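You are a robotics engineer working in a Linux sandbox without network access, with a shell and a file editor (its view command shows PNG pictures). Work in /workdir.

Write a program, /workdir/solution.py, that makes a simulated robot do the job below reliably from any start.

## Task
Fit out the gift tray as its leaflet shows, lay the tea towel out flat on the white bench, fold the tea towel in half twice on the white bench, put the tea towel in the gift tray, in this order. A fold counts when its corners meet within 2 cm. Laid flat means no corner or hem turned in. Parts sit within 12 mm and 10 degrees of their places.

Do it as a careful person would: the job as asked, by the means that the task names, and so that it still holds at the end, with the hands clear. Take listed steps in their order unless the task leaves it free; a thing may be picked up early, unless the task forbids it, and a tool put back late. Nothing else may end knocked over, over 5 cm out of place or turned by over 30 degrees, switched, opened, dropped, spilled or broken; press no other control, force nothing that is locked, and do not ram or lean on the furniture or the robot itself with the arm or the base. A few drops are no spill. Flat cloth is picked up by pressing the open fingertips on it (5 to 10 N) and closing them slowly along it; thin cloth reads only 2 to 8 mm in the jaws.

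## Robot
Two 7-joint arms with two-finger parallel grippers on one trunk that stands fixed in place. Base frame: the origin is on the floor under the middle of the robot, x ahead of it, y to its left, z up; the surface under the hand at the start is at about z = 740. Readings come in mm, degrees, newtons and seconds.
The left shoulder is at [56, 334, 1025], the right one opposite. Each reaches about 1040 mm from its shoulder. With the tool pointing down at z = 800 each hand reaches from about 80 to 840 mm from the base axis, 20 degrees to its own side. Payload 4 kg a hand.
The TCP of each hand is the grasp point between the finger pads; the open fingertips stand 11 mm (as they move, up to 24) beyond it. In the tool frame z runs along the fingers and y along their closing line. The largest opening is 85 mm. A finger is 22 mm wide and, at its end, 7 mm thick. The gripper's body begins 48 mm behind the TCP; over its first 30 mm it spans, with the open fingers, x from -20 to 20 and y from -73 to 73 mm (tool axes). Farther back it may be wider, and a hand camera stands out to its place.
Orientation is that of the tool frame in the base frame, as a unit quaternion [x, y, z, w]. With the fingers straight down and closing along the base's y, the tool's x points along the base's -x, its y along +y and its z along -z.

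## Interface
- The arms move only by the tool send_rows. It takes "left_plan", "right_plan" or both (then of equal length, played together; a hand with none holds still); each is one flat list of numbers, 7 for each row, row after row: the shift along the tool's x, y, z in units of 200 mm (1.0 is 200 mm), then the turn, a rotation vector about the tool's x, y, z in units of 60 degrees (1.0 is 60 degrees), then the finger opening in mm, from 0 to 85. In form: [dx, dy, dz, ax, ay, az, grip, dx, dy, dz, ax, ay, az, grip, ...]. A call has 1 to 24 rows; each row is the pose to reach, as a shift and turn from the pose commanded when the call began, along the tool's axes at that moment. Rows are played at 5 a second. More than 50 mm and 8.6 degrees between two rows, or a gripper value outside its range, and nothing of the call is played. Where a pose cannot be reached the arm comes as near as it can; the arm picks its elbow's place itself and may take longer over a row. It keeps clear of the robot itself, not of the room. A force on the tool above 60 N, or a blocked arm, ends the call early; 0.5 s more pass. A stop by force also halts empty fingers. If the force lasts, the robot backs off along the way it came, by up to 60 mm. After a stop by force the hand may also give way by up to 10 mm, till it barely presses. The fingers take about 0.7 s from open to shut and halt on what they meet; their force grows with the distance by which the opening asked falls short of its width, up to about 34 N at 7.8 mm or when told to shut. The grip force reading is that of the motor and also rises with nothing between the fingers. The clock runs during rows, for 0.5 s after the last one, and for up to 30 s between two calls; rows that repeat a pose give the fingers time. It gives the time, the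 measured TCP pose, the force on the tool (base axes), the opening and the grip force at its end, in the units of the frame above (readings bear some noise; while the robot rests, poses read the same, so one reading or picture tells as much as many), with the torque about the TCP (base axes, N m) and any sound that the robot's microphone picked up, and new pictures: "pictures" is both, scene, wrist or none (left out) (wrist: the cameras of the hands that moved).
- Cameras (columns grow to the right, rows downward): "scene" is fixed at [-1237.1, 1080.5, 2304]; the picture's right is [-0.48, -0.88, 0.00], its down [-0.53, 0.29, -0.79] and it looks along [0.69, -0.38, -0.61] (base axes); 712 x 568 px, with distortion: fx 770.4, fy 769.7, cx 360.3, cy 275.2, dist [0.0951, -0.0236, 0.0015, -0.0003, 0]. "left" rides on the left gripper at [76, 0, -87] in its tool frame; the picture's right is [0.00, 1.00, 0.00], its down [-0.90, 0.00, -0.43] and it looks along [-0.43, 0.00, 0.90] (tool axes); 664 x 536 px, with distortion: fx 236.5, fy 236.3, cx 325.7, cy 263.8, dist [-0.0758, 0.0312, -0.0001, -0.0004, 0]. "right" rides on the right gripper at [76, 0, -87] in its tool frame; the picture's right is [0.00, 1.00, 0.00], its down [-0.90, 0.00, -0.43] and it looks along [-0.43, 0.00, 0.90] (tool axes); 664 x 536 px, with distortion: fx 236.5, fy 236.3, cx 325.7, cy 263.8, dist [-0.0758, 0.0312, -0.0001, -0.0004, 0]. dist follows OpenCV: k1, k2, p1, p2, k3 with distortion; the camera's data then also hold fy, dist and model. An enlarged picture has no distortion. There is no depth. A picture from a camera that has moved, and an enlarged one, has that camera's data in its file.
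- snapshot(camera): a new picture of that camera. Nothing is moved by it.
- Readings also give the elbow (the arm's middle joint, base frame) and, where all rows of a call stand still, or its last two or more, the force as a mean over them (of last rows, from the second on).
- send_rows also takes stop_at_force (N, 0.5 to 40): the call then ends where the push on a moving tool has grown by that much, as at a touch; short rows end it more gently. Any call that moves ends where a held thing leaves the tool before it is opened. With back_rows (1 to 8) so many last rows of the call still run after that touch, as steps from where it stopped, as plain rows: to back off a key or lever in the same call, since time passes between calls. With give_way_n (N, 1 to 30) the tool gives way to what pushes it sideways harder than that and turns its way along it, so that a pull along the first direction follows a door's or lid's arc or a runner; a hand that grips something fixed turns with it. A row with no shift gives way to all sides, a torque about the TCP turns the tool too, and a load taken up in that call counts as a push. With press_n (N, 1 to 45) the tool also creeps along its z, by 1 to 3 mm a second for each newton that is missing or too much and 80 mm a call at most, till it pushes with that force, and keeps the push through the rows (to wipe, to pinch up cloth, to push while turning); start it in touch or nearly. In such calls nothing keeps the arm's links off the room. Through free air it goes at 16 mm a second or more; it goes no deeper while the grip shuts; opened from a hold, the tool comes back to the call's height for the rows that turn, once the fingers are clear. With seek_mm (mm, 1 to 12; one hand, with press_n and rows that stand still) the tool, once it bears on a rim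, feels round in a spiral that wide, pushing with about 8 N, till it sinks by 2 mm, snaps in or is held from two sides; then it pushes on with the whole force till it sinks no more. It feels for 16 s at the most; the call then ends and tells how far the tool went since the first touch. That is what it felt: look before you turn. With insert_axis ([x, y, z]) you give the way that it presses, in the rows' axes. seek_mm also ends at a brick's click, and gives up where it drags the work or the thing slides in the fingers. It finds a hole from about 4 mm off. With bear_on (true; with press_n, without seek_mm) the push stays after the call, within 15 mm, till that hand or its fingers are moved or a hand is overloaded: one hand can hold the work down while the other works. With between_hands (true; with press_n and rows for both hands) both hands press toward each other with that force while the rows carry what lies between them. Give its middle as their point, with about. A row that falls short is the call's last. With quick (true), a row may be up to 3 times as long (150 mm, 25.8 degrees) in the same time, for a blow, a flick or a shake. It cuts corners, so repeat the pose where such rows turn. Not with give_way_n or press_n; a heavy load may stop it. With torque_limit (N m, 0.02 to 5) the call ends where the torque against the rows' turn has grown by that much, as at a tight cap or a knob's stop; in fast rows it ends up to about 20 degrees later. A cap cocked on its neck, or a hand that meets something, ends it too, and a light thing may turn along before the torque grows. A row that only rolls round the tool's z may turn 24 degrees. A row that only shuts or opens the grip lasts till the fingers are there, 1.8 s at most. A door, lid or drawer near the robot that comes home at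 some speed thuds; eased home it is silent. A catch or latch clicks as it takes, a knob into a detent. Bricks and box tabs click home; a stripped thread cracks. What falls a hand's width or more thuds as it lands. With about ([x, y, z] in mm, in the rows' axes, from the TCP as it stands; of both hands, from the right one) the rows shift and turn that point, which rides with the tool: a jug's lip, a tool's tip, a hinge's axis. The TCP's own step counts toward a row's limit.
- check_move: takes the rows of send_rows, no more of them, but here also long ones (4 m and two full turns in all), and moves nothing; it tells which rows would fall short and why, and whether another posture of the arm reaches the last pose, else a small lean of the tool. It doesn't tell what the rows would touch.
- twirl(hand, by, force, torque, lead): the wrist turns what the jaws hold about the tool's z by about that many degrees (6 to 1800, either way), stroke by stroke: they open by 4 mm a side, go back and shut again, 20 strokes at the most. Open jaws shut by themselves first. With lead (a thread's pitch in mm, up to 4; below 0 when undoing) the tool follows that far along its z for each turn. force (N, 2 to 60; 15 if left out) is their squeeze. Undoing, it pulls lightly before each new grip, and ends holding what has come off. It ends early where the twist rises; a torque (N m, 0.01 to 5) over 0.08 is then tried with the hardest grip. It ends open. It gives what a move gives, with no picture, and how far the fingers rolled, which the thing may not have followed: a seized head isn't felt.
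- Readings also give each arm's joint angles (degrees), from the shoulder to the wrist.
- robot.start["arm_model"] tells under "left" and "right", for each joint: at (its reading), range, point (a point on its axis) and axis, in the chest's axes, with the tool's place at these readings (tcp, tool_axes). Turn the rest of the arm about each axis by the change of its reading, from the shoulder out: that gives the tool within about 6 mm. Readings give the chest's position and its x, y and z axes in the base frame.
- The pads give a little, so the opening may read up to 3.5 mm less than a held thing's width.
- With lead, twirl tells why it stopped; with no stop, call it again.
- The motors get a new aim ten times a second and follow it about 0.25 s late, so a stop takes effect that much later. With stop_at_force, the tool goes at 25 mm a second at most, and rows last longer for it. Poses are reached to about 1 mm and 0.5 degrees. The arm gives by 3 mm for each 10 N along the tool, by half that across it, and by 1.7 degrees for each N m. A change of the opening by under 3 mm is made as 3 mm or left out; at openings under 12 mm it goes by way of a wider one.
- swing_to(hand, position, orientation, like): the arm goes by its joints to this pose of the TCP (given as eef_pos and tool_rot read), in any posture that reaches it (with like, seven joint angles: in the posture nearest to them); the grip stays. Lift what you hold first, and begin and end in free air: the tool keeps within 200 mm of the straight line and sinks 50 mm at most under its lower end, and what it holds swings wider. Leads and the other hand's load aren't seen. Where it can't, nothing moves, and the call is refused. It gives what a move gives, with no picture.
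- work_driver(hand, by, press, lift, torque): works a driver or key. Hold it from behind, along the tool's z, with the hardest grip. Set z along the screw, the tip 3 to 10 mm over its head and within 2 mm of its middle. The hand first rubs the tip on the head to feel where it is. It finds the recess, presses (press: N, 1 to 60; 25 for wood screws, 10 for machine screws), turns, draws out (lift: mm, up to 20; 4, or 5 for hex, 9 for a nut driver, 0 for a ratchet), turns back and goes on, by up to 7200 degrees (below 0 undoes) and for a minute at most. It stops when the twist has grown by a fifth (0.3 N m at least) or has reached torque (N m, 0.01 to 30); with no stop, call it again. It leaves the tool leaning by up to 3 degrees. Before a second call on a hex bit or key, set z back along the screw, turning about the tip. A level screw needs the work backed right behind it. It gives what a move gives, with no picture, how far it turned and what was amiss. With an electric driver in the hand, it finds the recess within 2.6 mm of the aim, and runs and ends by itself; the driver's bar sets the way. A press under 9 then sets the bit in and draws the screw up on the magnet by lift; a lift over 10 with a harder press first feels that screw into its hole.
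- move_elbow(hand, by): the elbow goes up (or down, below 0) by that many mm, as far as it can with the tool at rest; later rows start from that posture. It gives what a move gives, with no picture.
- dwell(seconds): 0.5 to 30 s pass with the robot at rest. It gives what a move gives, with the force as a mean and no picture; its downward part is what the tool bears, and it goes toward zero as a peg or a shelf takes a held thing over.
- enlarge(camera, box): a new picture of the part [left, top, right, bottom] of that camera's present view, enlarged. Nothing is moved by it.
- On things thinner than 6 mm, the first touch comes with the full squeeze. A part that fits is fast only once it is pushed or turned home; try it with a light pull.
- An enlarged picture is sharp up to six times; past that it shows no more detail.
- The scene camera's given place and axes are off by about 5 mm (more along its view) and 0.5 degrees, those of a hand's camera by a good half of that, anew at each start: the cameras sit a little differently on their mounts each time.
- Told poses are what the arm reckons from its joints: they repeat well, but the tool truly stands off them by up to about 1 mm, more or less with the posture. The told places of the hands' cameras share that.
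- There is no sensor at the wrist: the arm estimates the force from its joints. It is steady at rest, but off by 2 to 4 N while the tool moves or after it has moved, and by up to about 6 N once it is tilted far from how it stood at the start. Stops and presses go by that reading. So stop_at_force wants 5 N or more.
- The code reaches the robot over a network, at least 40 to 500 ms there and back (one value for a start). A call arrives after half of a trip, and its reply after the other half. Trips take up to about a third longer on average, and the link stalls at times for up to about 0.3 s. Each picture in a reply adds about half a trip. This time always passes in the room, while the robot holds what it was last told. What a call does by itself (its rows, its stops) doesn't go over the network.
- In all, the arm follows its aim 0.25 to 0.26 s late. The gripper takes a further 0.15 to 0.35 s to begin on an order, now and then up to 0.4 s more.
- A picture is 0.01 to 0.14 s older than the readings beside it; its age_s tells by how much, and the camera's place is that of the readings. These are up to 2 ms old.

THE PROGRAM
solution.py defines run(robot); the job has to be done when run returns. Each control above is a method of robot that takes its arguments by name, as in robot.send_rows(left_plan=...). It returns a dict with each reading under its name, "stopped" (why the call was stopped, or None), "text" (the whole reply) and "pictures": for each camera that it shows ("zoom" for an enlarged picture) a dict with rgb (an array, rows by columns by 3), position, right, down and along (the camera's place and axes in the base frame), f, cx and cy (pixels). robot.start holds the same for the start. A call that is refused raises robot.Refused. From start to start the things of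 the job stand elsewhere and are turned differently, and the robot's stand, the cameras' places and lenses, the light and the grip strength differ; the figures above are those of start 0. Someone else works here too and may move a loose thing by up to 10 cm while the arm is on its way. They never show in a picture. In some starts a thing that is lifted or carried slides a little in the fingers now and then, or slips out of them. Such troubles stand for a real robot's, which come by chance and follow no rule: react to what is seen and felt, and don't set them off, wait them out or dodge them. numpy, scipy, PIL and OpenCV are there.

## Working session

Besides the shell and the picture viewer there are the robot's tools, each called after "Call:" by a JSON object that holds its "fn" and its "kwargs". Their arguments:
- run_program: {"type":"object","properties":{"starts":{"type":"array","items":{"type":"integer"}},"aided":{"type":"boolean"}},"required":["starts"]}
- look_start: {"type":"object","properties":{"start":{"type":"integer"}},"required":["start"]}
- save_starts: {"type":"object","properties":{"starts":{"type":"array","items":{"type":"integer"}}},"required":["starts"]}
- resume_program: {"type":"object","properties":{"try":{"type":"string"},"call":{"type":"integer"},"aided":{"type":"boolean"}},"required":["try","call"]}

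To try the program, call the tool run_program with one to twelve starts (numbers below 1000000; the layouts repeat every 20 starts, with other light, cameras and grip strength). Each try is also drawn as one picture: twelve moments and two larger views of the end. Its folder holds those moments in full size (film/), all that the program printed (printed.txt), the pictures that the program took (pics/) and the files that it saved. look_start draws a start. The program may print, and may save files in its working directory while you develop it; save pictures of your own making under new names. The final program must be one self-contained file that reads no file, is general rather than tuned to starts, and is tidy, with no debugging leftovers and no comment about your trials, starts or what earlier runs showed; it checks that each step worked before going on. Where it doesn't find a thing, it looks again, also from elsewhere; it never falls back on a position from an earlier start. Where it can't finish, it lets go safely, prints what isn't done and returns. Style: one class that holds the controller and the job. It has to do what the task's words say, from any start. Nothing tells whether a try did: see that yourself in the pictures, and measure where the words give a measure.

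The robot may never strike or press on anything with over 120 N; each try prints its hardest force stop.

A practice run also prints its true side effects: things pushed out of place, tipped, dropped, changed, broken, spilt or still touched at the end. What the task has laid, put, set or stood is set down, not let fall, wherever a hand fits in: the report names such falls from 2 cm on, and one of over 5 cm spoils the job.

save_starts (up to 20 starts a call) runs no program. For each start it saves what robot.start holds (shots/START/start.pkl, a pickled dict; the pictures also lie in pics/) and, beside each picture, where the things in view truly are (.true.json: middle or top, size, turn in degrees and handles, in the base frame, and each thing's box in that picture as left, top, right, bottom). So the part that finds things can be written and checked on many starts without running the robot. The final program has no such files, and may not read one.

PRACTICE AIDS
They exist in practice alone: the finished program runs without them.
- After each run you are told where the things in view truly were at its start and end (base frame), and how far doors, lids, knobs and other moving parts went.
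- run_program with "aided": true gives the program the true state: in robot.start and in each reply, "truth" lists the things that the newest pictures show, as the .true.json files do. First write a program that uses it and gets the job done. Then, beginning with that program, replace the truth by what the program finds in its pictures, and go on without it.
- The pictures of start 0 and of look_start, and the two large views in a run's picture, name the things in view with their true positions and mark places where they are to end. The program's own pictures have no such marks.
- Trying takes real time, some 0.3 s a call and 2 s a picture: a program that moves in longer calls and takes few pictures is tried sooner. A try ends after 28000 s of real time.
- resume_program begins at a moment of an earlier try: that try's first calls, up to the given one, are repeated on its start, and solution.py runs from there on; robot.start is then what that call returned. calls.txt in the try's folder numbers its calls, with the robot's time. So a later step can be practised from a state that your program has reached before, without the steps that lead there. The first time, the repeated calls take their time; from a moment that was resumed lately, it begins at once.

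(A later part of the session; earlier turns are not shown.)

```bash
cd /workdir/dev; wc -l p/*.py; cat p/0head.py p/9run.py
```

```text
  552 p/0head.py
  129 p/1move.py
  245 p/2tray.py
  612 p/3towel.py
    9 p/9run.py
 1547 total
"""Fits out the gift tray, then spreads the tea towel, folds it twice and lays it in the tray.

Lengths are in mm and angles in degrees, in the robot's base frame.
"""
import re

import cv2
import numpy as np
from scipy import ndimage
from scipy.optimize import least_squares
from scipy.spatial import cKDTree
from scipy.spatial.transform import Rotation

UP = np.array([0.0, 0.0, 1.0])
HANDS = ('left', 'right')
SIDE, OTHER = {'left': 1, 'right': -1}, {'left': 'right', 'right': 'left'}
SHOULDER = {'left': np.array([60.0, 330.0, 1025.0]), 'right': np.array([60.0, -330.0, 1025.0])}
UPPER_ARM, FOREARM, HAND = 421.0, 314.0, 310.0
TIP = 23.5
CAMERA = np.array([76.0, 0.0, -87.0])
# Parts of a hand camera's view; the fingers hide what lies under row 290.
VIEW, WIDE, CLOSE, BROAD = (160, 0, 500, 290), (180, 0, 664, 290), (190, 20, 470, 290), (120, 0, 532, 290)

BENCH = 740.0
TRAY, TRAY_FLOOR, RIM, SLOT = 264.0, 744.0, 770.0, 70.0
DIVIDER, PART_HEIGHT, BOX_WIDTH, PART_TOP = 263.0, 42.0, 50.0, 787.0
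# The leaflet's boxes in its order: length, place along the narrow bay, and where the bay has room to lower it.
BOXES = {'pink': (110.0, 76.0, (55.0, 102.5)), 'blue': (75.0, -17.5, (-40.0, 102.5)), 'yellow': (65.0, -92.0, (-90.0, 104.0))}
BOX_ROW, BOX_GRIP = 104.5, 33.0
TOWEL, DOUBLED, FOLDED, STRIPE = (313.0, 433.0), (313.0, 216.0), (215.0, 160.0), 18.0
# For each hand: where the towel hangs from it, the other hand's bearing and joints when it reaches for the towel,
# and how far aside that hand looks from, so as to have the bare wall behind the towel.
HANGING = {'left': ((550, 300), 55, (55, 30, 0, 130, 0, -70, 0), (145, 60)),
           'right': ((520, 200), -65, (-90, 62, -65, 113, -35, 58, 125), (55, -55))}
FOLD = 126.0  # how far from the tray's side the folds are laid
EYE, HIGHEST = 1005.0, 1525.0
FACING = {'left': 120.0, 'right': 270.0}
STEPS = ('fit out the gift tray', 'lay the tea towel out flat', 'fold it in half twice', 'put it in the gift tray')
PATIENCE = 6000.0  # seconds, after which nothing is begun anew
# Warmth and greenness against the white bench.
HUE = {'pink': (0.03, -0.11), 'blue': (-0.22, -0.02), 'yellow': (0.24, 0.075)}
BLEACHED = (0.135, 0.088)  # yellow in strong light


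class Stuck(Exception):
    """A step can't be finished."""


def vec(*parts):
    return np.hstack(parts).astype(float)


def unit(v):
    return np.asarray(v, float) / max(np.linalg.norm(v), 1e-9)


def heading(degrees):
    return vec(np.cos(np.radians(degrees)), np.sin(np.radians(degrees)))


def bearing(v):
    return np.degrees(np.arctan2(v[1], v[0]))


def wrapped(angle, middle=0.0, period=360.0):
    return middle + (angle - middle + period / 2) % period - period / 2


def turned(vector):
    return Rotation.from_rotvec(vector, degrees=True).as_matrix()


def downward(yaw, lean=0.0, roll=0.0):
    """Tool axes for fingers pointing down; lean tips them about their closing line, roll along it."""
    return Rotation.from_euler('ZYX', [yaw, 180 - lean, roll], degrees=True).as_matrix()


def pose(tip, yaw, lean=0.0, roll=0.0):
    """Tool pose that puts the shut fingertips at tip."""
    axes = downward(yaw, lean, roll)
    return vec(tip) - TIP * axes[:, 2], axes


def camera_pose(place, z, yaw):
    return vec(place, z) - downward(yaw) @ CAMERA, downward(yaw)


def level(at, way, back=0.0):
    """Pose with the fingers level and the camera above them, that far short of at."""
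    return at - back * vec(heading(way), 0), downward(180 + way, -90)


PARKED = {'left': pose((350, 680, 1050), 180), 'right': pose((420, -340, 1000), 180)}


def posture(hand, at, axes):
    """Where wrist and elbow are, from the shoulder, with the elbow as high as it goes."""
    wrist = at - HAND * axes[:, 2] - SHOULDER[hand]
    line, span = unit(wrist), np.clip(np.linalg.norm(wrist), 200, 730)
    foot = (UPPER_ARM ** 2 - FOREARM ** 2 + span ** 2) / (2 * span)
    return wrist, foot * line + np.sqrt(UPPER_ARM ** 2 - foot ** 2) * unit(UP - line[2] * line)


def strain(hand, at, axes, reach=685):
    """How far a pose lies outside of what the arm reaches at ease with its elbow up; 0 inside."""
    wrist, elbow = posture(hand, at, axes)
    span, bend = np.linalg.norm(wrist), np.degrees(np.arccos(np.clip(unit(wrist - elbow) @ axes[:, 2], -1, 1)))
    cramp = max(0, 70 - elbow[:2] @ unit(wrist[:2])) / 3 + max(0, 175 - np.linalg.norm((wrist + SHOULDER[hand] - SHOULDER[OTHER[hand]])[:2]))
    return abs(span - np.clip(span, 285, reach)) + cramp + 2 * max(0, bend - 104)


def twist(hand, at, axes):
    """How far the wrist is turned from the middle of its range."""
    return wrapped(bearing((axes[0, 0] - axes[1, 1], axes[1, 0] + axes[0, 1])) - bearing(at - SHOULDER[hand]))


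def turn_between(hand, start, goal):
    """The turn about the vertical, the way round that the wrist can go, and the tilt left over in the tool's axes."""
    yaw = np.subtract(*[bearing(at - SHOULDER[hand]) + twist(hand, at, axes) for at, axes, _ in (goal, start)])
    yaw = wrapped(yaw) if abs(wrapped(yaw)) < 45 else yaw
    return yaw, Rotation.from_matrix(start[1].T @ turned(-yaw * UP) @ goal[1]).as_rotvec(degrees=True)


def tilted(at, axes, turn, pivot=None):
    """The pose turned about the fingertips or a pivot."""
    pivot = at + TIP * axes[:, 2] if pivot is None else pivot
    return pivot + turned(turn) @ (at - pivot), turned(turn) @ axes


def eased(hand, at, axes, pivot=None, free=lambda at, axes: True):
    """The pose tilted to or from the shoulder by as little as arm and room need."""
    hinge = vec(heading(bearing(at - SHOULDER[hand]) - 90), 0)
    tried = []
    for tilt in sorted(range(-50, 71), key=abs):
        trial = tilted(at, axes, tilt * hinge, pivot)
        tried.append((strain(hand, *trial) + 15 * (not free(*trial)), trial))
        if not tried[-1][0]:
            break
    return min(tried, key=lambda entry: entry[0])[1]


def reaching(hand, tip, yaw):
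    return eased(hand, *pose(tip, yaw))


def hull(opening):
    """The hand's outermost points in the tool's frame: fingertips, knuckles, body and camera."""
    rings = ((0, 11, opening / 2 + 7, 21), (0, 14, opening / 2 + 24, -22), (0, 20, opening / 2 + 38, -48), (76, 22, 26, -72))
    return np.array([(middle + i * x, j * y, z) for middle, x, y, z in rings for i in (-1, 1) for j in (-1, 1)])


def lift(points, z):
    return np.concatenate([points, np.broadcast_to(z, points.shape[:-1])[..., None]], -1)


def raster(centre, half, step):
    """Places on a grid round centre, x along the rows and y along the columns."""
    lines = [c + np.arange(-h, h + 1e-6, step) for c, h in zip(centre, np.broadcast_to(half, 2))]
    return np.stack(np.meshgrid(*lines, indexing='ij'), -1)


def project(pic, points):
    rays = points - pic['position']
    depth = np.maximum(rays @ pic['along'], 1e-3)
    x, y = rays @ pic['right'] / depth, rays @ pic['down'] / depth
    if 'dist' in pic:
        k1, k2, p1, p2, k3 = pic['dist']
        r2 = np.minimum(x * x + y * y, 4.0)
        scale = 1 + k1 * r2 + k2 * r2 ** 2 + k3 * r2 ** 3
        x, y = x * scale + 2 * p1 * x * y + p2 * (r2 + 2 * x * x), y * scale + p1 * (r2 + 2 * y * y) + 2 * p2 * x * y
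    return np.stack([pic['f'] * x + pic['cx'], pic.get('fy', pic['f']) * y + pic['cy']], -1)


def sample(pic, places, z):
    """The picture's colours at a 2-D array of places; nan where they are out of view or behind the fingers."""
    uv = project(pic, lift(places, z)).astype(np.float32)
    rgb = cv2.remap(pic['rgb'].astype(np.float32), uv[..., 0], uv[..., 1], cv2.INTER_LINEAR)
    rows, columns = pic['rgb'].shape[:2]
    fingers = VIEW[3] if 'dist' in pic else rows - 1
    rgb[(uv < 0).any(-1) | (uv[..., 0] > columns - 1) | (uv[..., 1] > fingers)] = np.nan
    return rgb


def tints(pic, places, z, blur=0):
    """Warmth, greenness and lightness, as log ratios to the bench."""
    rgb = sample(pic, places, z)
    logs, clipped = np.log(rgb + 4) - pic['white'], rgb > 252
    least = np.where(clipped, logs, -np.inf).max(-1, keepdims=True)
    sound = np.where(clipped, -np.inf, logs).max(-1, keepdims=True)
    logs = np.where(clipped, np.maximum(logs, np.where(np.isfinite(sound), sound, least)), logs)
    tint = np.float32(logs @ np.array([[1, -0.5, 1 / 3], [0, 1, 1 / 3], [-1, -0.5, 1 / 3]]))
    return cv2.GaussianBlur(tint, (0, 0), blur) if blur else tint


def bench_colour(pic):
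    """The logarithms of the commonest bright colour in a wide view."""
    rgb = cv2.GaussianBlur(sample(pic, raster(pic['position'][:2], 450, 4), BENCH), (0, 0), 0.8).reshape(-1, 3)
    rgb = rgb[np.isfinite(rgb[:, 0])]
    level = np.percentile(rgb.mean(1), 70)
    logs = np.log(rgb[(rgb.mean(1) > 0.72 * level) & (rgb.max(1) <= max(250, np.percentile(rgb.max(1), 40)))] + 4)
    hues = logs - logs.mean(1, keepdims=True)
    white = np.median(hues, 0)
    for radius in (0.045, 0.03, 0.018, 0.018):
        away = np.linalg.norm(hues - white, axis=1)
        white = np.median(hues[away <= max(radius, away.min())], 0)
    return white + np.log(level + 4)


def likeness(tint, name, spread):
    hue = vec(HUE[name])
    depth = np.clip(tint[..., :2] @ hue / (hue @ hue), 1, 1.5)
    away = np.linalg.norm(tint[..., :2] - depth[..., None] * hue, axis=-1) / spread
    if name == 'yellow':
        away = np.minimum(away, np.linalg.norm(tint[..., :2] - BLEACHED, axis=-1) / 0.06 + 2 * (tint[..., 2] < -0.25))
    return np.nan_to_num(np.exp(-away ** 2) * (tint[..., 2] > -0.8))


def beige(tint):
    return np.nan_to_num(np.clip((tint[..., 0] - 0.035) / 0.06, 0, 1) * (tint[..., 1] > -0.03) * (tint[..., 2] > -0.9))


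def purple(tint):
    return (tint[..., 1] < -0.16) & (tint[..., 0] < 0.0)


def green(tint):
    return (tint[..., 1] > 0.17) & (tint[..., 0] < 0.25) & (tint[..., 2] > -1.1)


def best_rectangle(score, places, size, angles, rim, gap):
    """The rectangle with the most score just inside its outline and the least outside: contrast, centre, angle."""
    step = places[1, 0, 0] - places[0, 0, 0]
    around = raster((0, 0), step * np.ceil((np.hypot(*size) / 2 + rim + gap) / step), step)
    best = (-1.0, None, None)
    for angle in angles:
        out = np.maximum(np.abs(around @ heading(angle)) - size[0] / 2, np.abs(around @ heading(angle + 90)) - size[1] / 2)
        inner, outer = (out <= 0) & (out > -rim), (out > gap) & (out <= gap + rim)
        match = cv2.filter2D(np.float32(score), -1, np.float32(inner / inner.sum() - outer / outer.sum()),
                             borderType=cv2.BORDER_CONSTANT)
        index = np.unravel_index(np.argmax(match), match.shape)
        if match[index] > best[0]:
            best = (float(match[index]), places[index], float(angle))
    return best


def outline(pic, centre, angle, size, z, span, pieces, strength):
    """Rows of x, y and side: where the colour's slope is strongest across each piece of a rectangle's sides."""
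    found = []
    across = np.arange(-span - 2, span + 2.01, 0.25)
    for side in range(4):
        out, along = heading(angle + 90 * side), heading(angle + 90 * side + 90)
        middle = centre + out * size[side % 2] / 2
        cuts = np.linspace(-1, 1, pieces + 1) * (size[1 - side % 2] / 2 - span - 2)
        for a, b in zip(cuts, cuts[1:]):
            places = middle + np.linspace(a, b, 40)[:, None, None] * along + across[:, None] * out
            slope = ndimage.gaussian_filter1d(np.median(tints(pic, places, z), 0), 3, axis=0, order=1)[8:-8]
            if np.isfinite(slope).all() and strength(slope).max() > 1:
                found.append((*(middle + (a + b) / 2 * along + across[8 + np.argmax(strength(slope))] * out), side))
    return np.array(found).reshape(-1, 3)


def misfit(points, sides, angle, size):
    """How far points, given from a rectangle's centre, lie outside their sides."""
    sides = sides.astype(int)
    out = np.array([heading(angle + 90 * side) for side in range(4)])[sides]
    return (points * out).sum(1) - np.asarray(size)[sides % 2] / 2


def corrected(pic, fix):
    """The picture with its camera shifted and turned along its own axes."""
    frame = np.column_stack([pic['right'], pic['down'], pic['along']])
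    right, down, along = (frame @ turned(fix[3:])).T
    return dict(pic, position=pic['position'] + frame @ fix[:3], right=right, down=down, along=along)


def fit_rim(pic, centre, angle, whole):
    """Fits the inner edge of the tray's rim, all of it or only round the wide bay: centre, angle, edge points."""
    start = vec(centre, angle)
    for span in (16, 7, 3):
        points = outline(pic, centre, angle, (TRAY, TRAY), RIM, span, 6,
                         lambda slope: -slope[:, 0] * slope[:, 2].clip(0) / 4e-5)
        if not whole:
            points = points[(points[:, :2] - centre) @ heading(angle + 90) < SLOT - 15]

        def errors(x):
            return vec(misfit(points[:, :2] - x[:2], points[:, 2], x[2], (x[3], x[3])), (x[:3] - start) / 50,
                       (x[3] - TRAY) * (0.02 if whole else 2))
        fit = least_squares(errors, vec(centre, angle, TRAY), loss='cauchy')
        centre, angle = fit.x[:2], fit.x[2]
    return centre, angle, points[np.abs(fit.fun[:-4]) < 1.5]


def calibrate(pics, centre, angle):
    """The camera's error on its mount, from views of the tray's rim at several turns of the hand."""
    rays = []
    for pic in pics:
        centre, angle, points = fit_rim(pic, centre, angle, True)
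        frame = np.column_stack([pic['right'], pic['down'], pic['along']])
        rays.append(((lift(points[:, :2], RIM) - pic['position']) @ frame, points[:, 2]))

    def errors(x):
        parts = [x[:3] / 6, x[3:6] / 0.6]
        for pic, (local, sides) in zip(pics, rays):
            true = corrected(pic, x[:6])
            ways = local @ np.array([true['right'], true['down'], true['along']])
            hits = true['position'] + ways * (RIM - true['position'][2]) / ways[:, 2:]
            parts.append(misfit(hits[:, :2] - x[6:8], sides, x[8], (TRAY, TRAY)))
        return np.concatenate(parts)
    fit = least_squares(errors, vec(np.zeros(6), centre, angle), loss='soft_l1')
    return fit.x[:6], fit.x[6:8], fit.x[8], np.sum(np.abs(fit.fun[6:]) < 1)


def spot_box(pic, colour, places, z, allowed=True):
    tint = tints(pic, places, z, 0.6)
    reach = int(8 / (places[1, 0, 0] - places[0, 0, 0])) | 1
    score = ndimage.grey_closing(likeness(tint, colour, 0.085), reach) * allowed
    return best_rectangle(score, places, (BOXES[colour][0], BOX_WIDTH), range(0, 180, 6), 10, 2)


def face_plane(pics, centre, aside):
    """The plane in which places round centre look alike in two views, as its height and slopes, and how alike."""
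    def details(plane, blur):
        images = [sample(pic, centre + aside, plane[0] + aside @ plane[1:] / 50)[..., 1] for pic in pics]
        fine = [np.nan_to_num(ndimage.gaussian_laplace(np.log(image + 4.0), blur)).ravel() * blur ** 2 for image in images]
        return [detail / np.sqrt(detail @ detail + 2e-4 * detail.size) for detail in fine]
    plane = max((vec(z, 0, 0) for z in range(770, 842, 3)), key=lambda plane: np.dot(*details(plane, 4)))
    for blur in (5, 3, 1.7):
        plane += least_squares(lambda x: np.subtract(*details(plane + x - 1, blur)), np.ones(3), diff_step=0.3, max_nfev=12).x - 1
    return plane / (1, 50, 50), np.dot(*details(plane, 1.7))


def fit_box(pics, colour, centre, angle):
    """A box's upper face in two views: its middle, its axes, whether it is the printed lid and how plainly it shows."""
    size, flat = vec(BOXES[colour][0], BOX_WIDTH), (heading(angle), heading(angle + 90))
    plane, match = face_plane(pics, centre, raster((0, 0), 0.42 * size, 0.7) @ flat)
    printed = max(np.nanstd(tints(pic, centre + raster((0, 0), (18, 8), 0.7) @ flat, plane[0])[..., 2]) for pic in pics) > 0.15
    if not printed:
        plane, size = vec(np.clip(plane[0], 783, 800) if match > 0.6 else 791, 0, 0), size - (0, 5)
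    normal = unit(vec(-plane[1:], 1))
    along = unit(np.cross(vec(flat[1], 0), normal))
    axes, local = np.column_stack([along, np.cross(normal, along), normal]), raster((0, 0), (85, 55), 1)
    points = vec(centre, plane[0]) + local @ axes[:, :2].T
    scores = [ndimage.grey_closing(likeness(tints(pic, points[..., :2], points[..., 2], 0.6), colour, 0.085), 9) for pic in pics]
    contrast, shift, turn = best_rectangle(np.minimum(*scores), local, size, np.arange(-12, 13, 1.5), 6, 0)
    return vec(centre, plane[0]) + axes[:, :2] @ shift, axes @ turned(turn * UP), printed, contrast


def fit_divider(pic, centre, angle, z=PART_TOP):
    """Fits the divider, seen from above with its top at that height: centre, angle, length and width."""
    along, across = heading(angle), heading(angle + 90)
    s, t = np.arange(-175, 175, 0.5), np.arange(-40, 40.1, 0.25)
    card = purple(tints(pic, centre + s[:, None, None] * along + t[:, None] * across, z))
    labels, count = ndimage.label(ndimage.binary_closing(card, np.ones((9, 1))))
    if not count:
        return centre, angle, 0.0, 0.0
    blob = labels == 1 + np.argmax([rows.stop - rows.start for rows, _ in ndimage.find_objects(labels)])
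    width = np.median(blob.sum(1)[blob.any(1)]) / 4
    rows = np.flatnonzero(blob.sum(1) / 4 > (width > 20) * width / 2)
    middles = blob[rows] @ t / blob[rows].sum(1)
    offset, slope = least_squares(lambda x: x[0] + x[1] * s[rows] - middles, (0, 0), loss='cauchy', f_scale=0.5).x
    middle = (s[rows[0]] + s[rows[-1]]) / 2
    return centre + middle * along + (offset + slope * middle) * across, angle + np.degrees(slope), np.ptp(s[rows]), width


def straight_edge(slope):
    """Strength of every straight line across the columns, by its slant and its row in the middle column."""
    slants = np.arange(-0.4, 0.401, 0.01)
    rows, columns = np.indices(slope.shape)
    return slants, np.array([ndimage.map_coordinates(slope, (rows + slant * (columns - columns.mean()), columns), order=1).mean(1)
                             for slant in slants])


def towel_in(pic, places, allowed, z=BENCH + 3, warmest=0.25):
    """The places that the towel covers, the pieces of its stripes, longest first, and the middles of its butterflies."""
    tint = tints(pic, places, z, 0.8)
    cream, dyed = tint[..., 0] + 0.7 * tint[..., 1], purple(tint) | green(tint)
    # Highlights lose their colour, the bench's cast included.
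    peak = np.nan_to_num(np.exp(pic['white'].max() + tint[..., 2] + tint[..., 0] / 2))
    least = 0.04 + np.clip((peak - 215) / 35, 0, 1) * (min(0, np.percentile(cream[peak > np.percentile(peak, 94)], 25)) - 0.012)
    cloth = ((cream > least) & (cream < warmest) & (tint[..., 2] > -0.8) | dyed) & allowed
    cloth = ndimage.binary_opening(ndimage.binary_fill_holes(ndimage.binary_closing(cloth, iterations=3)), np.ones((4, 4)))
    labels, count = ndimage.label(cloth)
    printed = np.bincount(labels[dyed], minlength=count + 1)[1:]
    if printed.max(initial=0) < 100:
        return np.empty((0, 2)), [], []
    cloth = labels == 1 + np.argmax(np.bincount(labels.ravel())[1:] * (printed >= 100))
    stripes = purple(tint) & cloth
    leaves = ndimage.distance_transform_edt(stripes) > 5
    labels, count = ndimage.label(ndimage.binary_dilation(stripes & ~ndimage.binary_dilation(leaves, iterations=6), iterations=3))
    pieces = [places[(labels == k + 1) & stripes] for k in range(count)]
    labels, _ = ndimage.label(dyed & cloth)
    marks = [places[labels == k].mean(0) for k in np.unique(labels[ndimage.distance_transform_edt(labels) > 5])]
    return places[cloth], sorted(pieces, key=extent, reverse=True), marks


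def hanging_tip(pic, place, way, leftmost):
    """Where the hanging towel's lowest point shows on the upright plane through place; None if it hangs too high."""
    aside, z = np.moveaxis(raster((leftmost / 2 - 70, EYE + 38), (leftmost / 2 + 70, 34), 1), -1, 0)
    places = place + aside[..., None] * heading(way + 90)
    tint = tints(pic, places, z, 1.2)
    cream = tint[..., 0] + 0.7 * tint[..., 1]
    labels, _ = ndimage.label(ndimage.binary_opening((cream > np.nanpercentile(cream, 30) + 0.07) | purple(tint) | green(tint), np.ones((2, 2))))
    # The towel comes in from above; a sliver along the left border is the room behind it.
    cloth = np.isin(labels, np.intersect1d(labels[:, -1], labels[:-14])) & (labels > 0)
    if cloth.sum() < 60:
        return None
    lowest = z[cloth].min()
    lobes, _ = ndimage.label(cloth & (z < lowest + 10))
    return vec(places[lobes == lobes[cloth & (z == lowest)][0]].mean(0), lowest)


def crossing(eyes, points):
    """Where the lines of sight from the eyes through the points meet."""
    across = [np.eye(3) - np.outer(*[unit(point - eye)] * 2) for eye, point in zip(eyes, points)]
    return np.linalg.solve(sum(across), sum(matrix @ eye for matrix, eye in zip(across, eyes)))


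def ends(points):
    """The two points that lie farthest apart, the one with the greater y first."""
    hull = cv2.convexHull(np.float32(points))[:, 0]
    pair = np.unravel_index(np.argmax(np.linalg.norm(hull[:, None] - hull, axis=-1)), (len(hull), len(hull)))
    return sorted(hull[list(pair)].astype(float), key=lambda point: -point[1])


def extent(points):
    return np.linalg.norm(np.subtract(*ends(points)))


def near(points, place, radius):
    return points[np.linalg.norm(points - place, axis=1) < radius]


def stripe_corner(cloth, stripe, end, body=None):
    """The corner at a stripe's end, with the bearings from it along the stripe and across the towel."""
    centre = near(stripe, end, 45).mean(0)
    along = bearing(centre - near(stripe, end, 14).mean(0))
    body = near(cloth, centre, 70).mean(0) - centre if body is None else body
    across = along + 90 * np.sign(heading(along + 90) @ body + 1e-6)
    return centre + (end - centre) @ heading(along) * heading(along) - STRIPE * heading(across), along, across


def hem_corners(cloth, stripe):
    """The corners at both ends of a stripe that runs from left to right, and whether the towel lies beyond it."""
    left, right = ends(stripe)
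    out = heading(bearing(left - right) - 90)
    aside = (near(cloth, (left + right) / 2, 150) - left) @ out
    beyond = np.sum(aside > 30) > np.sum(aside < -30)
    return {hand: stripe_corner(cloth, stripe, end, out if beyond else -out) for hand, end in zip(HANDS, (left, right))}, beyond


def outermost(cloth, stripes, way):
    """The corner that sticks out farthest at that bearing, with the bearings of its hems."""
    point = cloth[np.argmax(cloth @ heading(way))]
    for stripe in stripes:
        for end in ends(stripe):
            if extent(stripe) > 30 and np.linalg.norm(end - point) < 32:
                corner = stripe_corner(cloth, stripe, end)
                if np.linalg.norm(corner[0] - point) < 16:
                    return corner
    inward = bearing(near(cloth, point, 55).mean(0) - point)
    return point, inward - 45, inward + 45


def tips(cloth, stripes):
    """The corners of the towel's outline, the sharpest first."""
    return sorted((outermost(cloth, stripes, way) for way in range(0, 360, 20)), key=lambda corner: len(near(cloth, corner[0], 60)))


def corner_gap(cloth, stripe):
    """How far the cloth falls short of a corner of that long hem."""
    return max(np.linalg.norm(cloth - point, axis=1).min() for point, _, _ in hem_corners(cloth, stripe)[0].values())


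def flaw(cloth, stripe):
    """By how much a long hem falls short, in its length or at a corner, of lying out straight."""
    return max(TOWEL[1] - extent(stripe) - 4, corner_gap(cloth, stripe))


def narrowing(hems):
    """By how much the stripes' left and right ends lie closer together than on a flat towel."""
    return TOWEL[0] - 2 * STRIPE - np.linalg.norm(np.subtract(*map(ends, hems)), axis=1)


def lies_square(hems):
    """Whether the two stripes lie along the bench, the one squarely behind the other."""
    (a, b), (c, d) = map(ends, hems)
    return narrowing(hems).max() < 35 and abs(np.linalg.norm(a - d) - np.linalg.norm(b - c)) < 30 and abs(bearing(a - b) - 90) < 10


def astray(hem, other):
    """The ways from a stripe's left and right ends to where they belong, going by the middle part of the other stripe."""
    straight = near(other, other.mean(0), 130)
    along = unit(np.linalg.svd(straight - straight.mean(0), full_matrices=False)[2][0])
    along, across = along * np.sign(along[1]), heading(bearing(along) + 90)
    middle = np.mean(ends(max(hem, other, key=extent)), axis=0) @ along * along
    middle += (straight.mean(0) @ across + (TOWEL[0] - 2 * STRIPE) * np.sign((hem.mean(0) - other.mean(0)) @ across)) * across
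    return middle + np.outer((0.5, -0.5), TOWEL[1] * along) - ends(hem)


def followed(points, marks, moved):
    """Where points of the towel's left half are now, going by the six butterflies nearest to its left hem."""
    if min(len(marks), len(moved)) >= 6:
        old, new = (np.array(sorted(group, key=lambda mark: -mark[1])[:6]) @ (1, 1j) for group in (marks, moved))
        new = new[np.abs((old - old.mean())[:, None] - (new - new.mean())).argmin(1)]
        turn = np.exp(1j * np.angle(np.vdot(old - old.mean(), new - new.mean())))
        if np.abs(turn * (old - old.mean()) - new + new.mean()).max() < 12:
            now = turn * (points @ (1, 1j) - old.mean()) + new.mean()
            return np.stack([now.real, now.imag], -1)
    raise Stuck("the tea towel's upper half doesn't lie flat")


def oblong(cloth):
    """The least rectangle round the cloth: middle, size along x and y, turn, and the widest gap at its corners."""
    turn = wrapped(cv2.minAreaRect(np.float32(cloth))[2], 0, 90)
    axes = np.array([heading(turn), heading(turn + 90)])
    local = cloth @ axes.T
    low, high = np.percentile(local, (0.3, 99.7), axis=0)
    gap = max(np.linalg.norm(local - (x, y), axis=1).min() for x in (low[0], high[0]) for y in (low[1], high[1]))
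    return (low + high) / 2 @ axes, high - low, turn, gap


def pinched_layers(pic, place, turn):
    """For the far and the near side of a pinch at the doubled towel's short hems: how far the upper layer
    is drawn in, and how far the lower layer sticks out from under it."""
    tint = tints(pic, place + raster((0, 0), (185, 60), 1) @ (heading(turn), heading(turn + 90)), BENCH + 3, 0.8)
    found = []
    for side in (tint[270:], tint[100::-1]):
        stripe = purple(side) & (side[..., 2] > -1.3)
        hem = np.flatnonzero(stripe.sum(0) > 3).max(initial=30)
        band = slice(max(hem - 30, 0), max(hem - 15, 1))
        row = np.argmax(stripe[:, band].mean(1) > 0.3) + 3
        profile = np.median(np.nan_to_num(side[:, band]), 1)
        fall = ndimage.gaussian_filter1d(profile[:, 0] + 0.7 * profile[:, 1], 1.5, order=1) * (ndimage.minimum_filter1d(profile[:, 2], 9) > -0.7)
        found.append((TOWEL[0] / 2 - STRIPE - 85 - row, np.argmin(vec(fall[row + 10:row + 46], 0)) + 10 - STRIPE))
    return np.transpose(found)


def quarter(cloth, stripes):
    """Of the twice folded towel: the top layer's corner, the bearing of its long hem, and the way from it to the corner
    of the layers below, along that hem and across it."""
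    long = [stripe for stripe in stripes if extent(stripe) > 185]
    if not long:
        raise Stuck("the folded tea towel's top layer doesn't lie flat")
    stripe = min(long, key=lambda stripe: stripe[:, 1].mean())
    end = max(ends(stripe), key=lambda point: point[0])
    way = bearing(near(stripe, end, 20).mean(0) - near(stripe, end, 90).mean(0))
    middle = near(stripe, end, 30).mean(0)
    corner = middle + (end - middle) @ heading(way) * heading(way) + STRIPE * heading(way + 90)
    along, across = (cloth - corner) @ heading(way), (cloth - corner) @ heading(way + 90)
    jut = np.percentile(across[(along > -45) & (along < -8)], 99.5)
    below = along[(across > 3) & (along > -60)] if jut > 8 else along[(across > -48) & (across < -10)]
    return corner, way, vec(np.percentile(below, 99), jut)


def run(robot):
    job = GiftJob(robot)
    try:
        job.work()
    except (Stuck, robot.Refused) as trouble:
        print(f"Stopped: {trouble}. Not done: {', '.join(STEPS[job.done:])}.")
        job.give_up()
```

```bash
cd /workdir/dev; cat p/1move.py
```

```text
class GiftJob:
    """Controls the two arms and does the job."""

    def __init__(self, robot):
        self.robot = robot
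        self.at, self.axes, self.white, self.yaw = {}, {}, {}, {}
        self.read(robot.start)
        self.grip = {hand: min(85.0, self.width(hand)) for hand in HANDS}
        self.fix = {hand: np.zeros(6) for hand in HANDS}
        self.tray, self.skew, self.room_made, self.groove = None, 0.0, False, 0.4
        self.done, self.leeway = 0, 15.0
        self.edge = self.side = self.board = self.foot = self.span = self.stance = None

    # Moving

    def read(self, reply):
        self.reply = reply
        for hand in HANDS:
            self.at[hand] = vec(reply[hand + '_eef_pos'])
            self.axes[hand] = Rotation.from_quat(reply[hand + '_tool_rot']).as_matrix()
        return reply

    def tip(self, hand):
        return self.at[hand] + TIP * self.axes[hand][:, 2]

    def width(self, hand):
        return self.reply[hand + '_grip_width']

    def holding(self, hand):
        return self.grip[hand] in (0, BOX_GRIP) and self.width(hand) > self.grip[hand] + 0.8

    def shifted(self, hand, shift, grip=None):
        return self.at[hand] + shift, self.axes[hand], self.grip[hand] if grip is None else grip

    def play(self, paths, **options):
        """Sends rows of (position, axes, opening) for each hand; tells whether all of them were played."""
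        count = max(len(path) for path in paths.values())
        paths = {hand: list(path) + [path[-1]] * (count - len(path)) for hand, path in paths.items()}
        first = 0
        while first < count:
            plans, last, held = {}, min(first + 24, count), list(filter(self.holding, paths))
            for hand, path in paths.items():
                rows, back = [], self.axes[hand].T
                for at, axes, grip in path[first:last]:
                    turn = Rotation.from_matrix(back @ axes).as_rotvec(degrees=True)
                    rows += [*(back @ (at - self.at[hand]) / 200), *(turn / 60), grip]
                    self.grip[hand] = grip
                plans[hand + '_plan'] = [float(value) for value in rows]
            stopped = self.read(self.robot.send_rows(pictures='none', **plans, **options))['stopped']
            if stopped:
                # Cloth that settles between the fingers ends a call too, though it is still held.
                if 'left the tool' not in stopped or not all(map(self.holding, held)):
                    return False
                row = re.search(r'row (\d+)', stopped)
                first = first + int(row[1]) - 1 if row else last
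                continue
            if 'press_n' not in options and any(np.linalg.norm(self.at[hand] - path[last - 1][0]) > 12 for hand, path in paths.items()):
                return False
            first = last
        return True

    def move(self, ways, step=42.0, rest=0, **options):
        """Moves the hands together along straight lines through their (position, axes[, opening]) waypoints."""
        highest = SHOULDER['right'][2] + posture('right', self.at['right'], self.axes['right'])[1][2]
        if 'right' in ways and self.axes['right'][2, 2] < -0.7 and self.reply['right_elbow'][2] < highest - 45:
            self.read(self.robot.move_elbow(hand='right', by=float(highest - self.reply['right_elbow'][2])))
        paths = {hand: [] for hand in ways}
        now = {hand: self.shifted(hand, 0) for hand in ways}
        for k in range(max(len(way) for way in ways.values())):
            goal = {hand: (*way[min(k, len(way) - 1)], now[hand][2])[:3] for hand, way in ways.items()}
            turns = {hand: turn_between(hand, now[hand], goal[hand]) for hand in ways}
            count = 1 + int(max(max(np.linalg.norm(goal[hand][0] - now[hand][0]) / step,
                                    (abs(yaw) + np.linalg.norm(tilt)) / 7.5) for hand, (yaw, tilt) in turns.items()))
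            for hand, (yaw, tilt) in turns.items():
                at, axes, _ = now[hand]
                paths[hand] += [(at + s * (goal[hand][0] - at), turned(s * yaw * UP) @ axes @ turned(s * tilt), goal[hand][2])
                                for s in np.linspace(0, 1, count + 1)[1:]]
            now = goal
        return self.play({hand: path + path[-1:] * rest for hand, path in paths.items()}, **options)

    def go(self, hand, *waypoints, **options):
        return self.move({hand: waypoints}, **options)

    def swing(self, hand, at, axes, like=None):
        """Goes to a pose by the joints, into the posture like that or else the one with the elbow up."""
        if like is None:
            like = vec(SIDE[hand] * -bearing(at - SHOULDER[hand]), 20, 0, 90, 0, 70, SIDE[hand] * -twist(hand, at, axes))
            like += vec(-25, 5, -40, 10, 15, 0, -15) * (hand == 'left')
        try:
            self.read(self.robot.swing_to(hand=hand, position=at.tolist(), like=vec(like).tolist(),
                                          orientation=Rotation.from_matrix(axes).as_quat().tolist()))
        except self.robot.Refused:
            return self.go(hand, (at, axes))
        return np.linalg.norm(self.at[hand] - at) < 8

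    def travel(self, hand, at, axes, rise):
        """Rises and goes with open fingers to a pose in free air; puts right an arm that has got into a twist."""
        way = [self.shifted(hand, UP * max(0, rise - self.tip(hand)[2]))]
        if self.reply[hand + '_joint angles'][5] < 0 and self.axes[hand][2, 2] < -0.7:
            self.go(hand, way.pop(), (PARKED[hand][0], self.axes[hand], 85))
            self.swing(hand, *PARKED[hand])
        arrived = self.go(hand, *way, (at, axes, 85), rest=1)
        joints = self.reply[hand + '_joint angles']
        if at[2] > 900 and not (arrived and abs(joints[0]) < 110 and joints[1] > 5 and -100 < joints[2] < 25 + 45 * (hand == 'right')):
            self.swing(hand, at, axes)

    def park(self, hand):
        if np.linalg.norm(self.at[hand] - PARKED[hand][0]) > 10:
            self.travel(hand, *PARKED[hand], 900)

    def let_go(self, hand, opening):
        back = -35 * self.axes[hand][:, 2]
        self.go(hand, *[self.shifted(hand, shift, opening) for shift in (0, 0, 0, back, back + 45 * UP)])

    # Looking

    def picture(self, hand, box=None):
        reply = self.robot.enlarge(camera=hand, box=list(box)) if box else self.robot.snapshot(camera=hand)
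        pic = corrected(reply['pictures']['zoom' if box else hand], self.fix[hand])
        if hand not in self.white:
            self.white[hand] = bench_colour(pic)
        return dict(pic, white=self.white[hand])

    def view(self, place, z, yaw=180, box=None, hand='left'):
        """Takes a picture with that hand's camera above place."""
        self.travel(hand, *eased(hand, *camera_pose(place, z, yaw), vec(place, BENCH)), min(z - 110, 890))
        return self.picture(hand, box)
```

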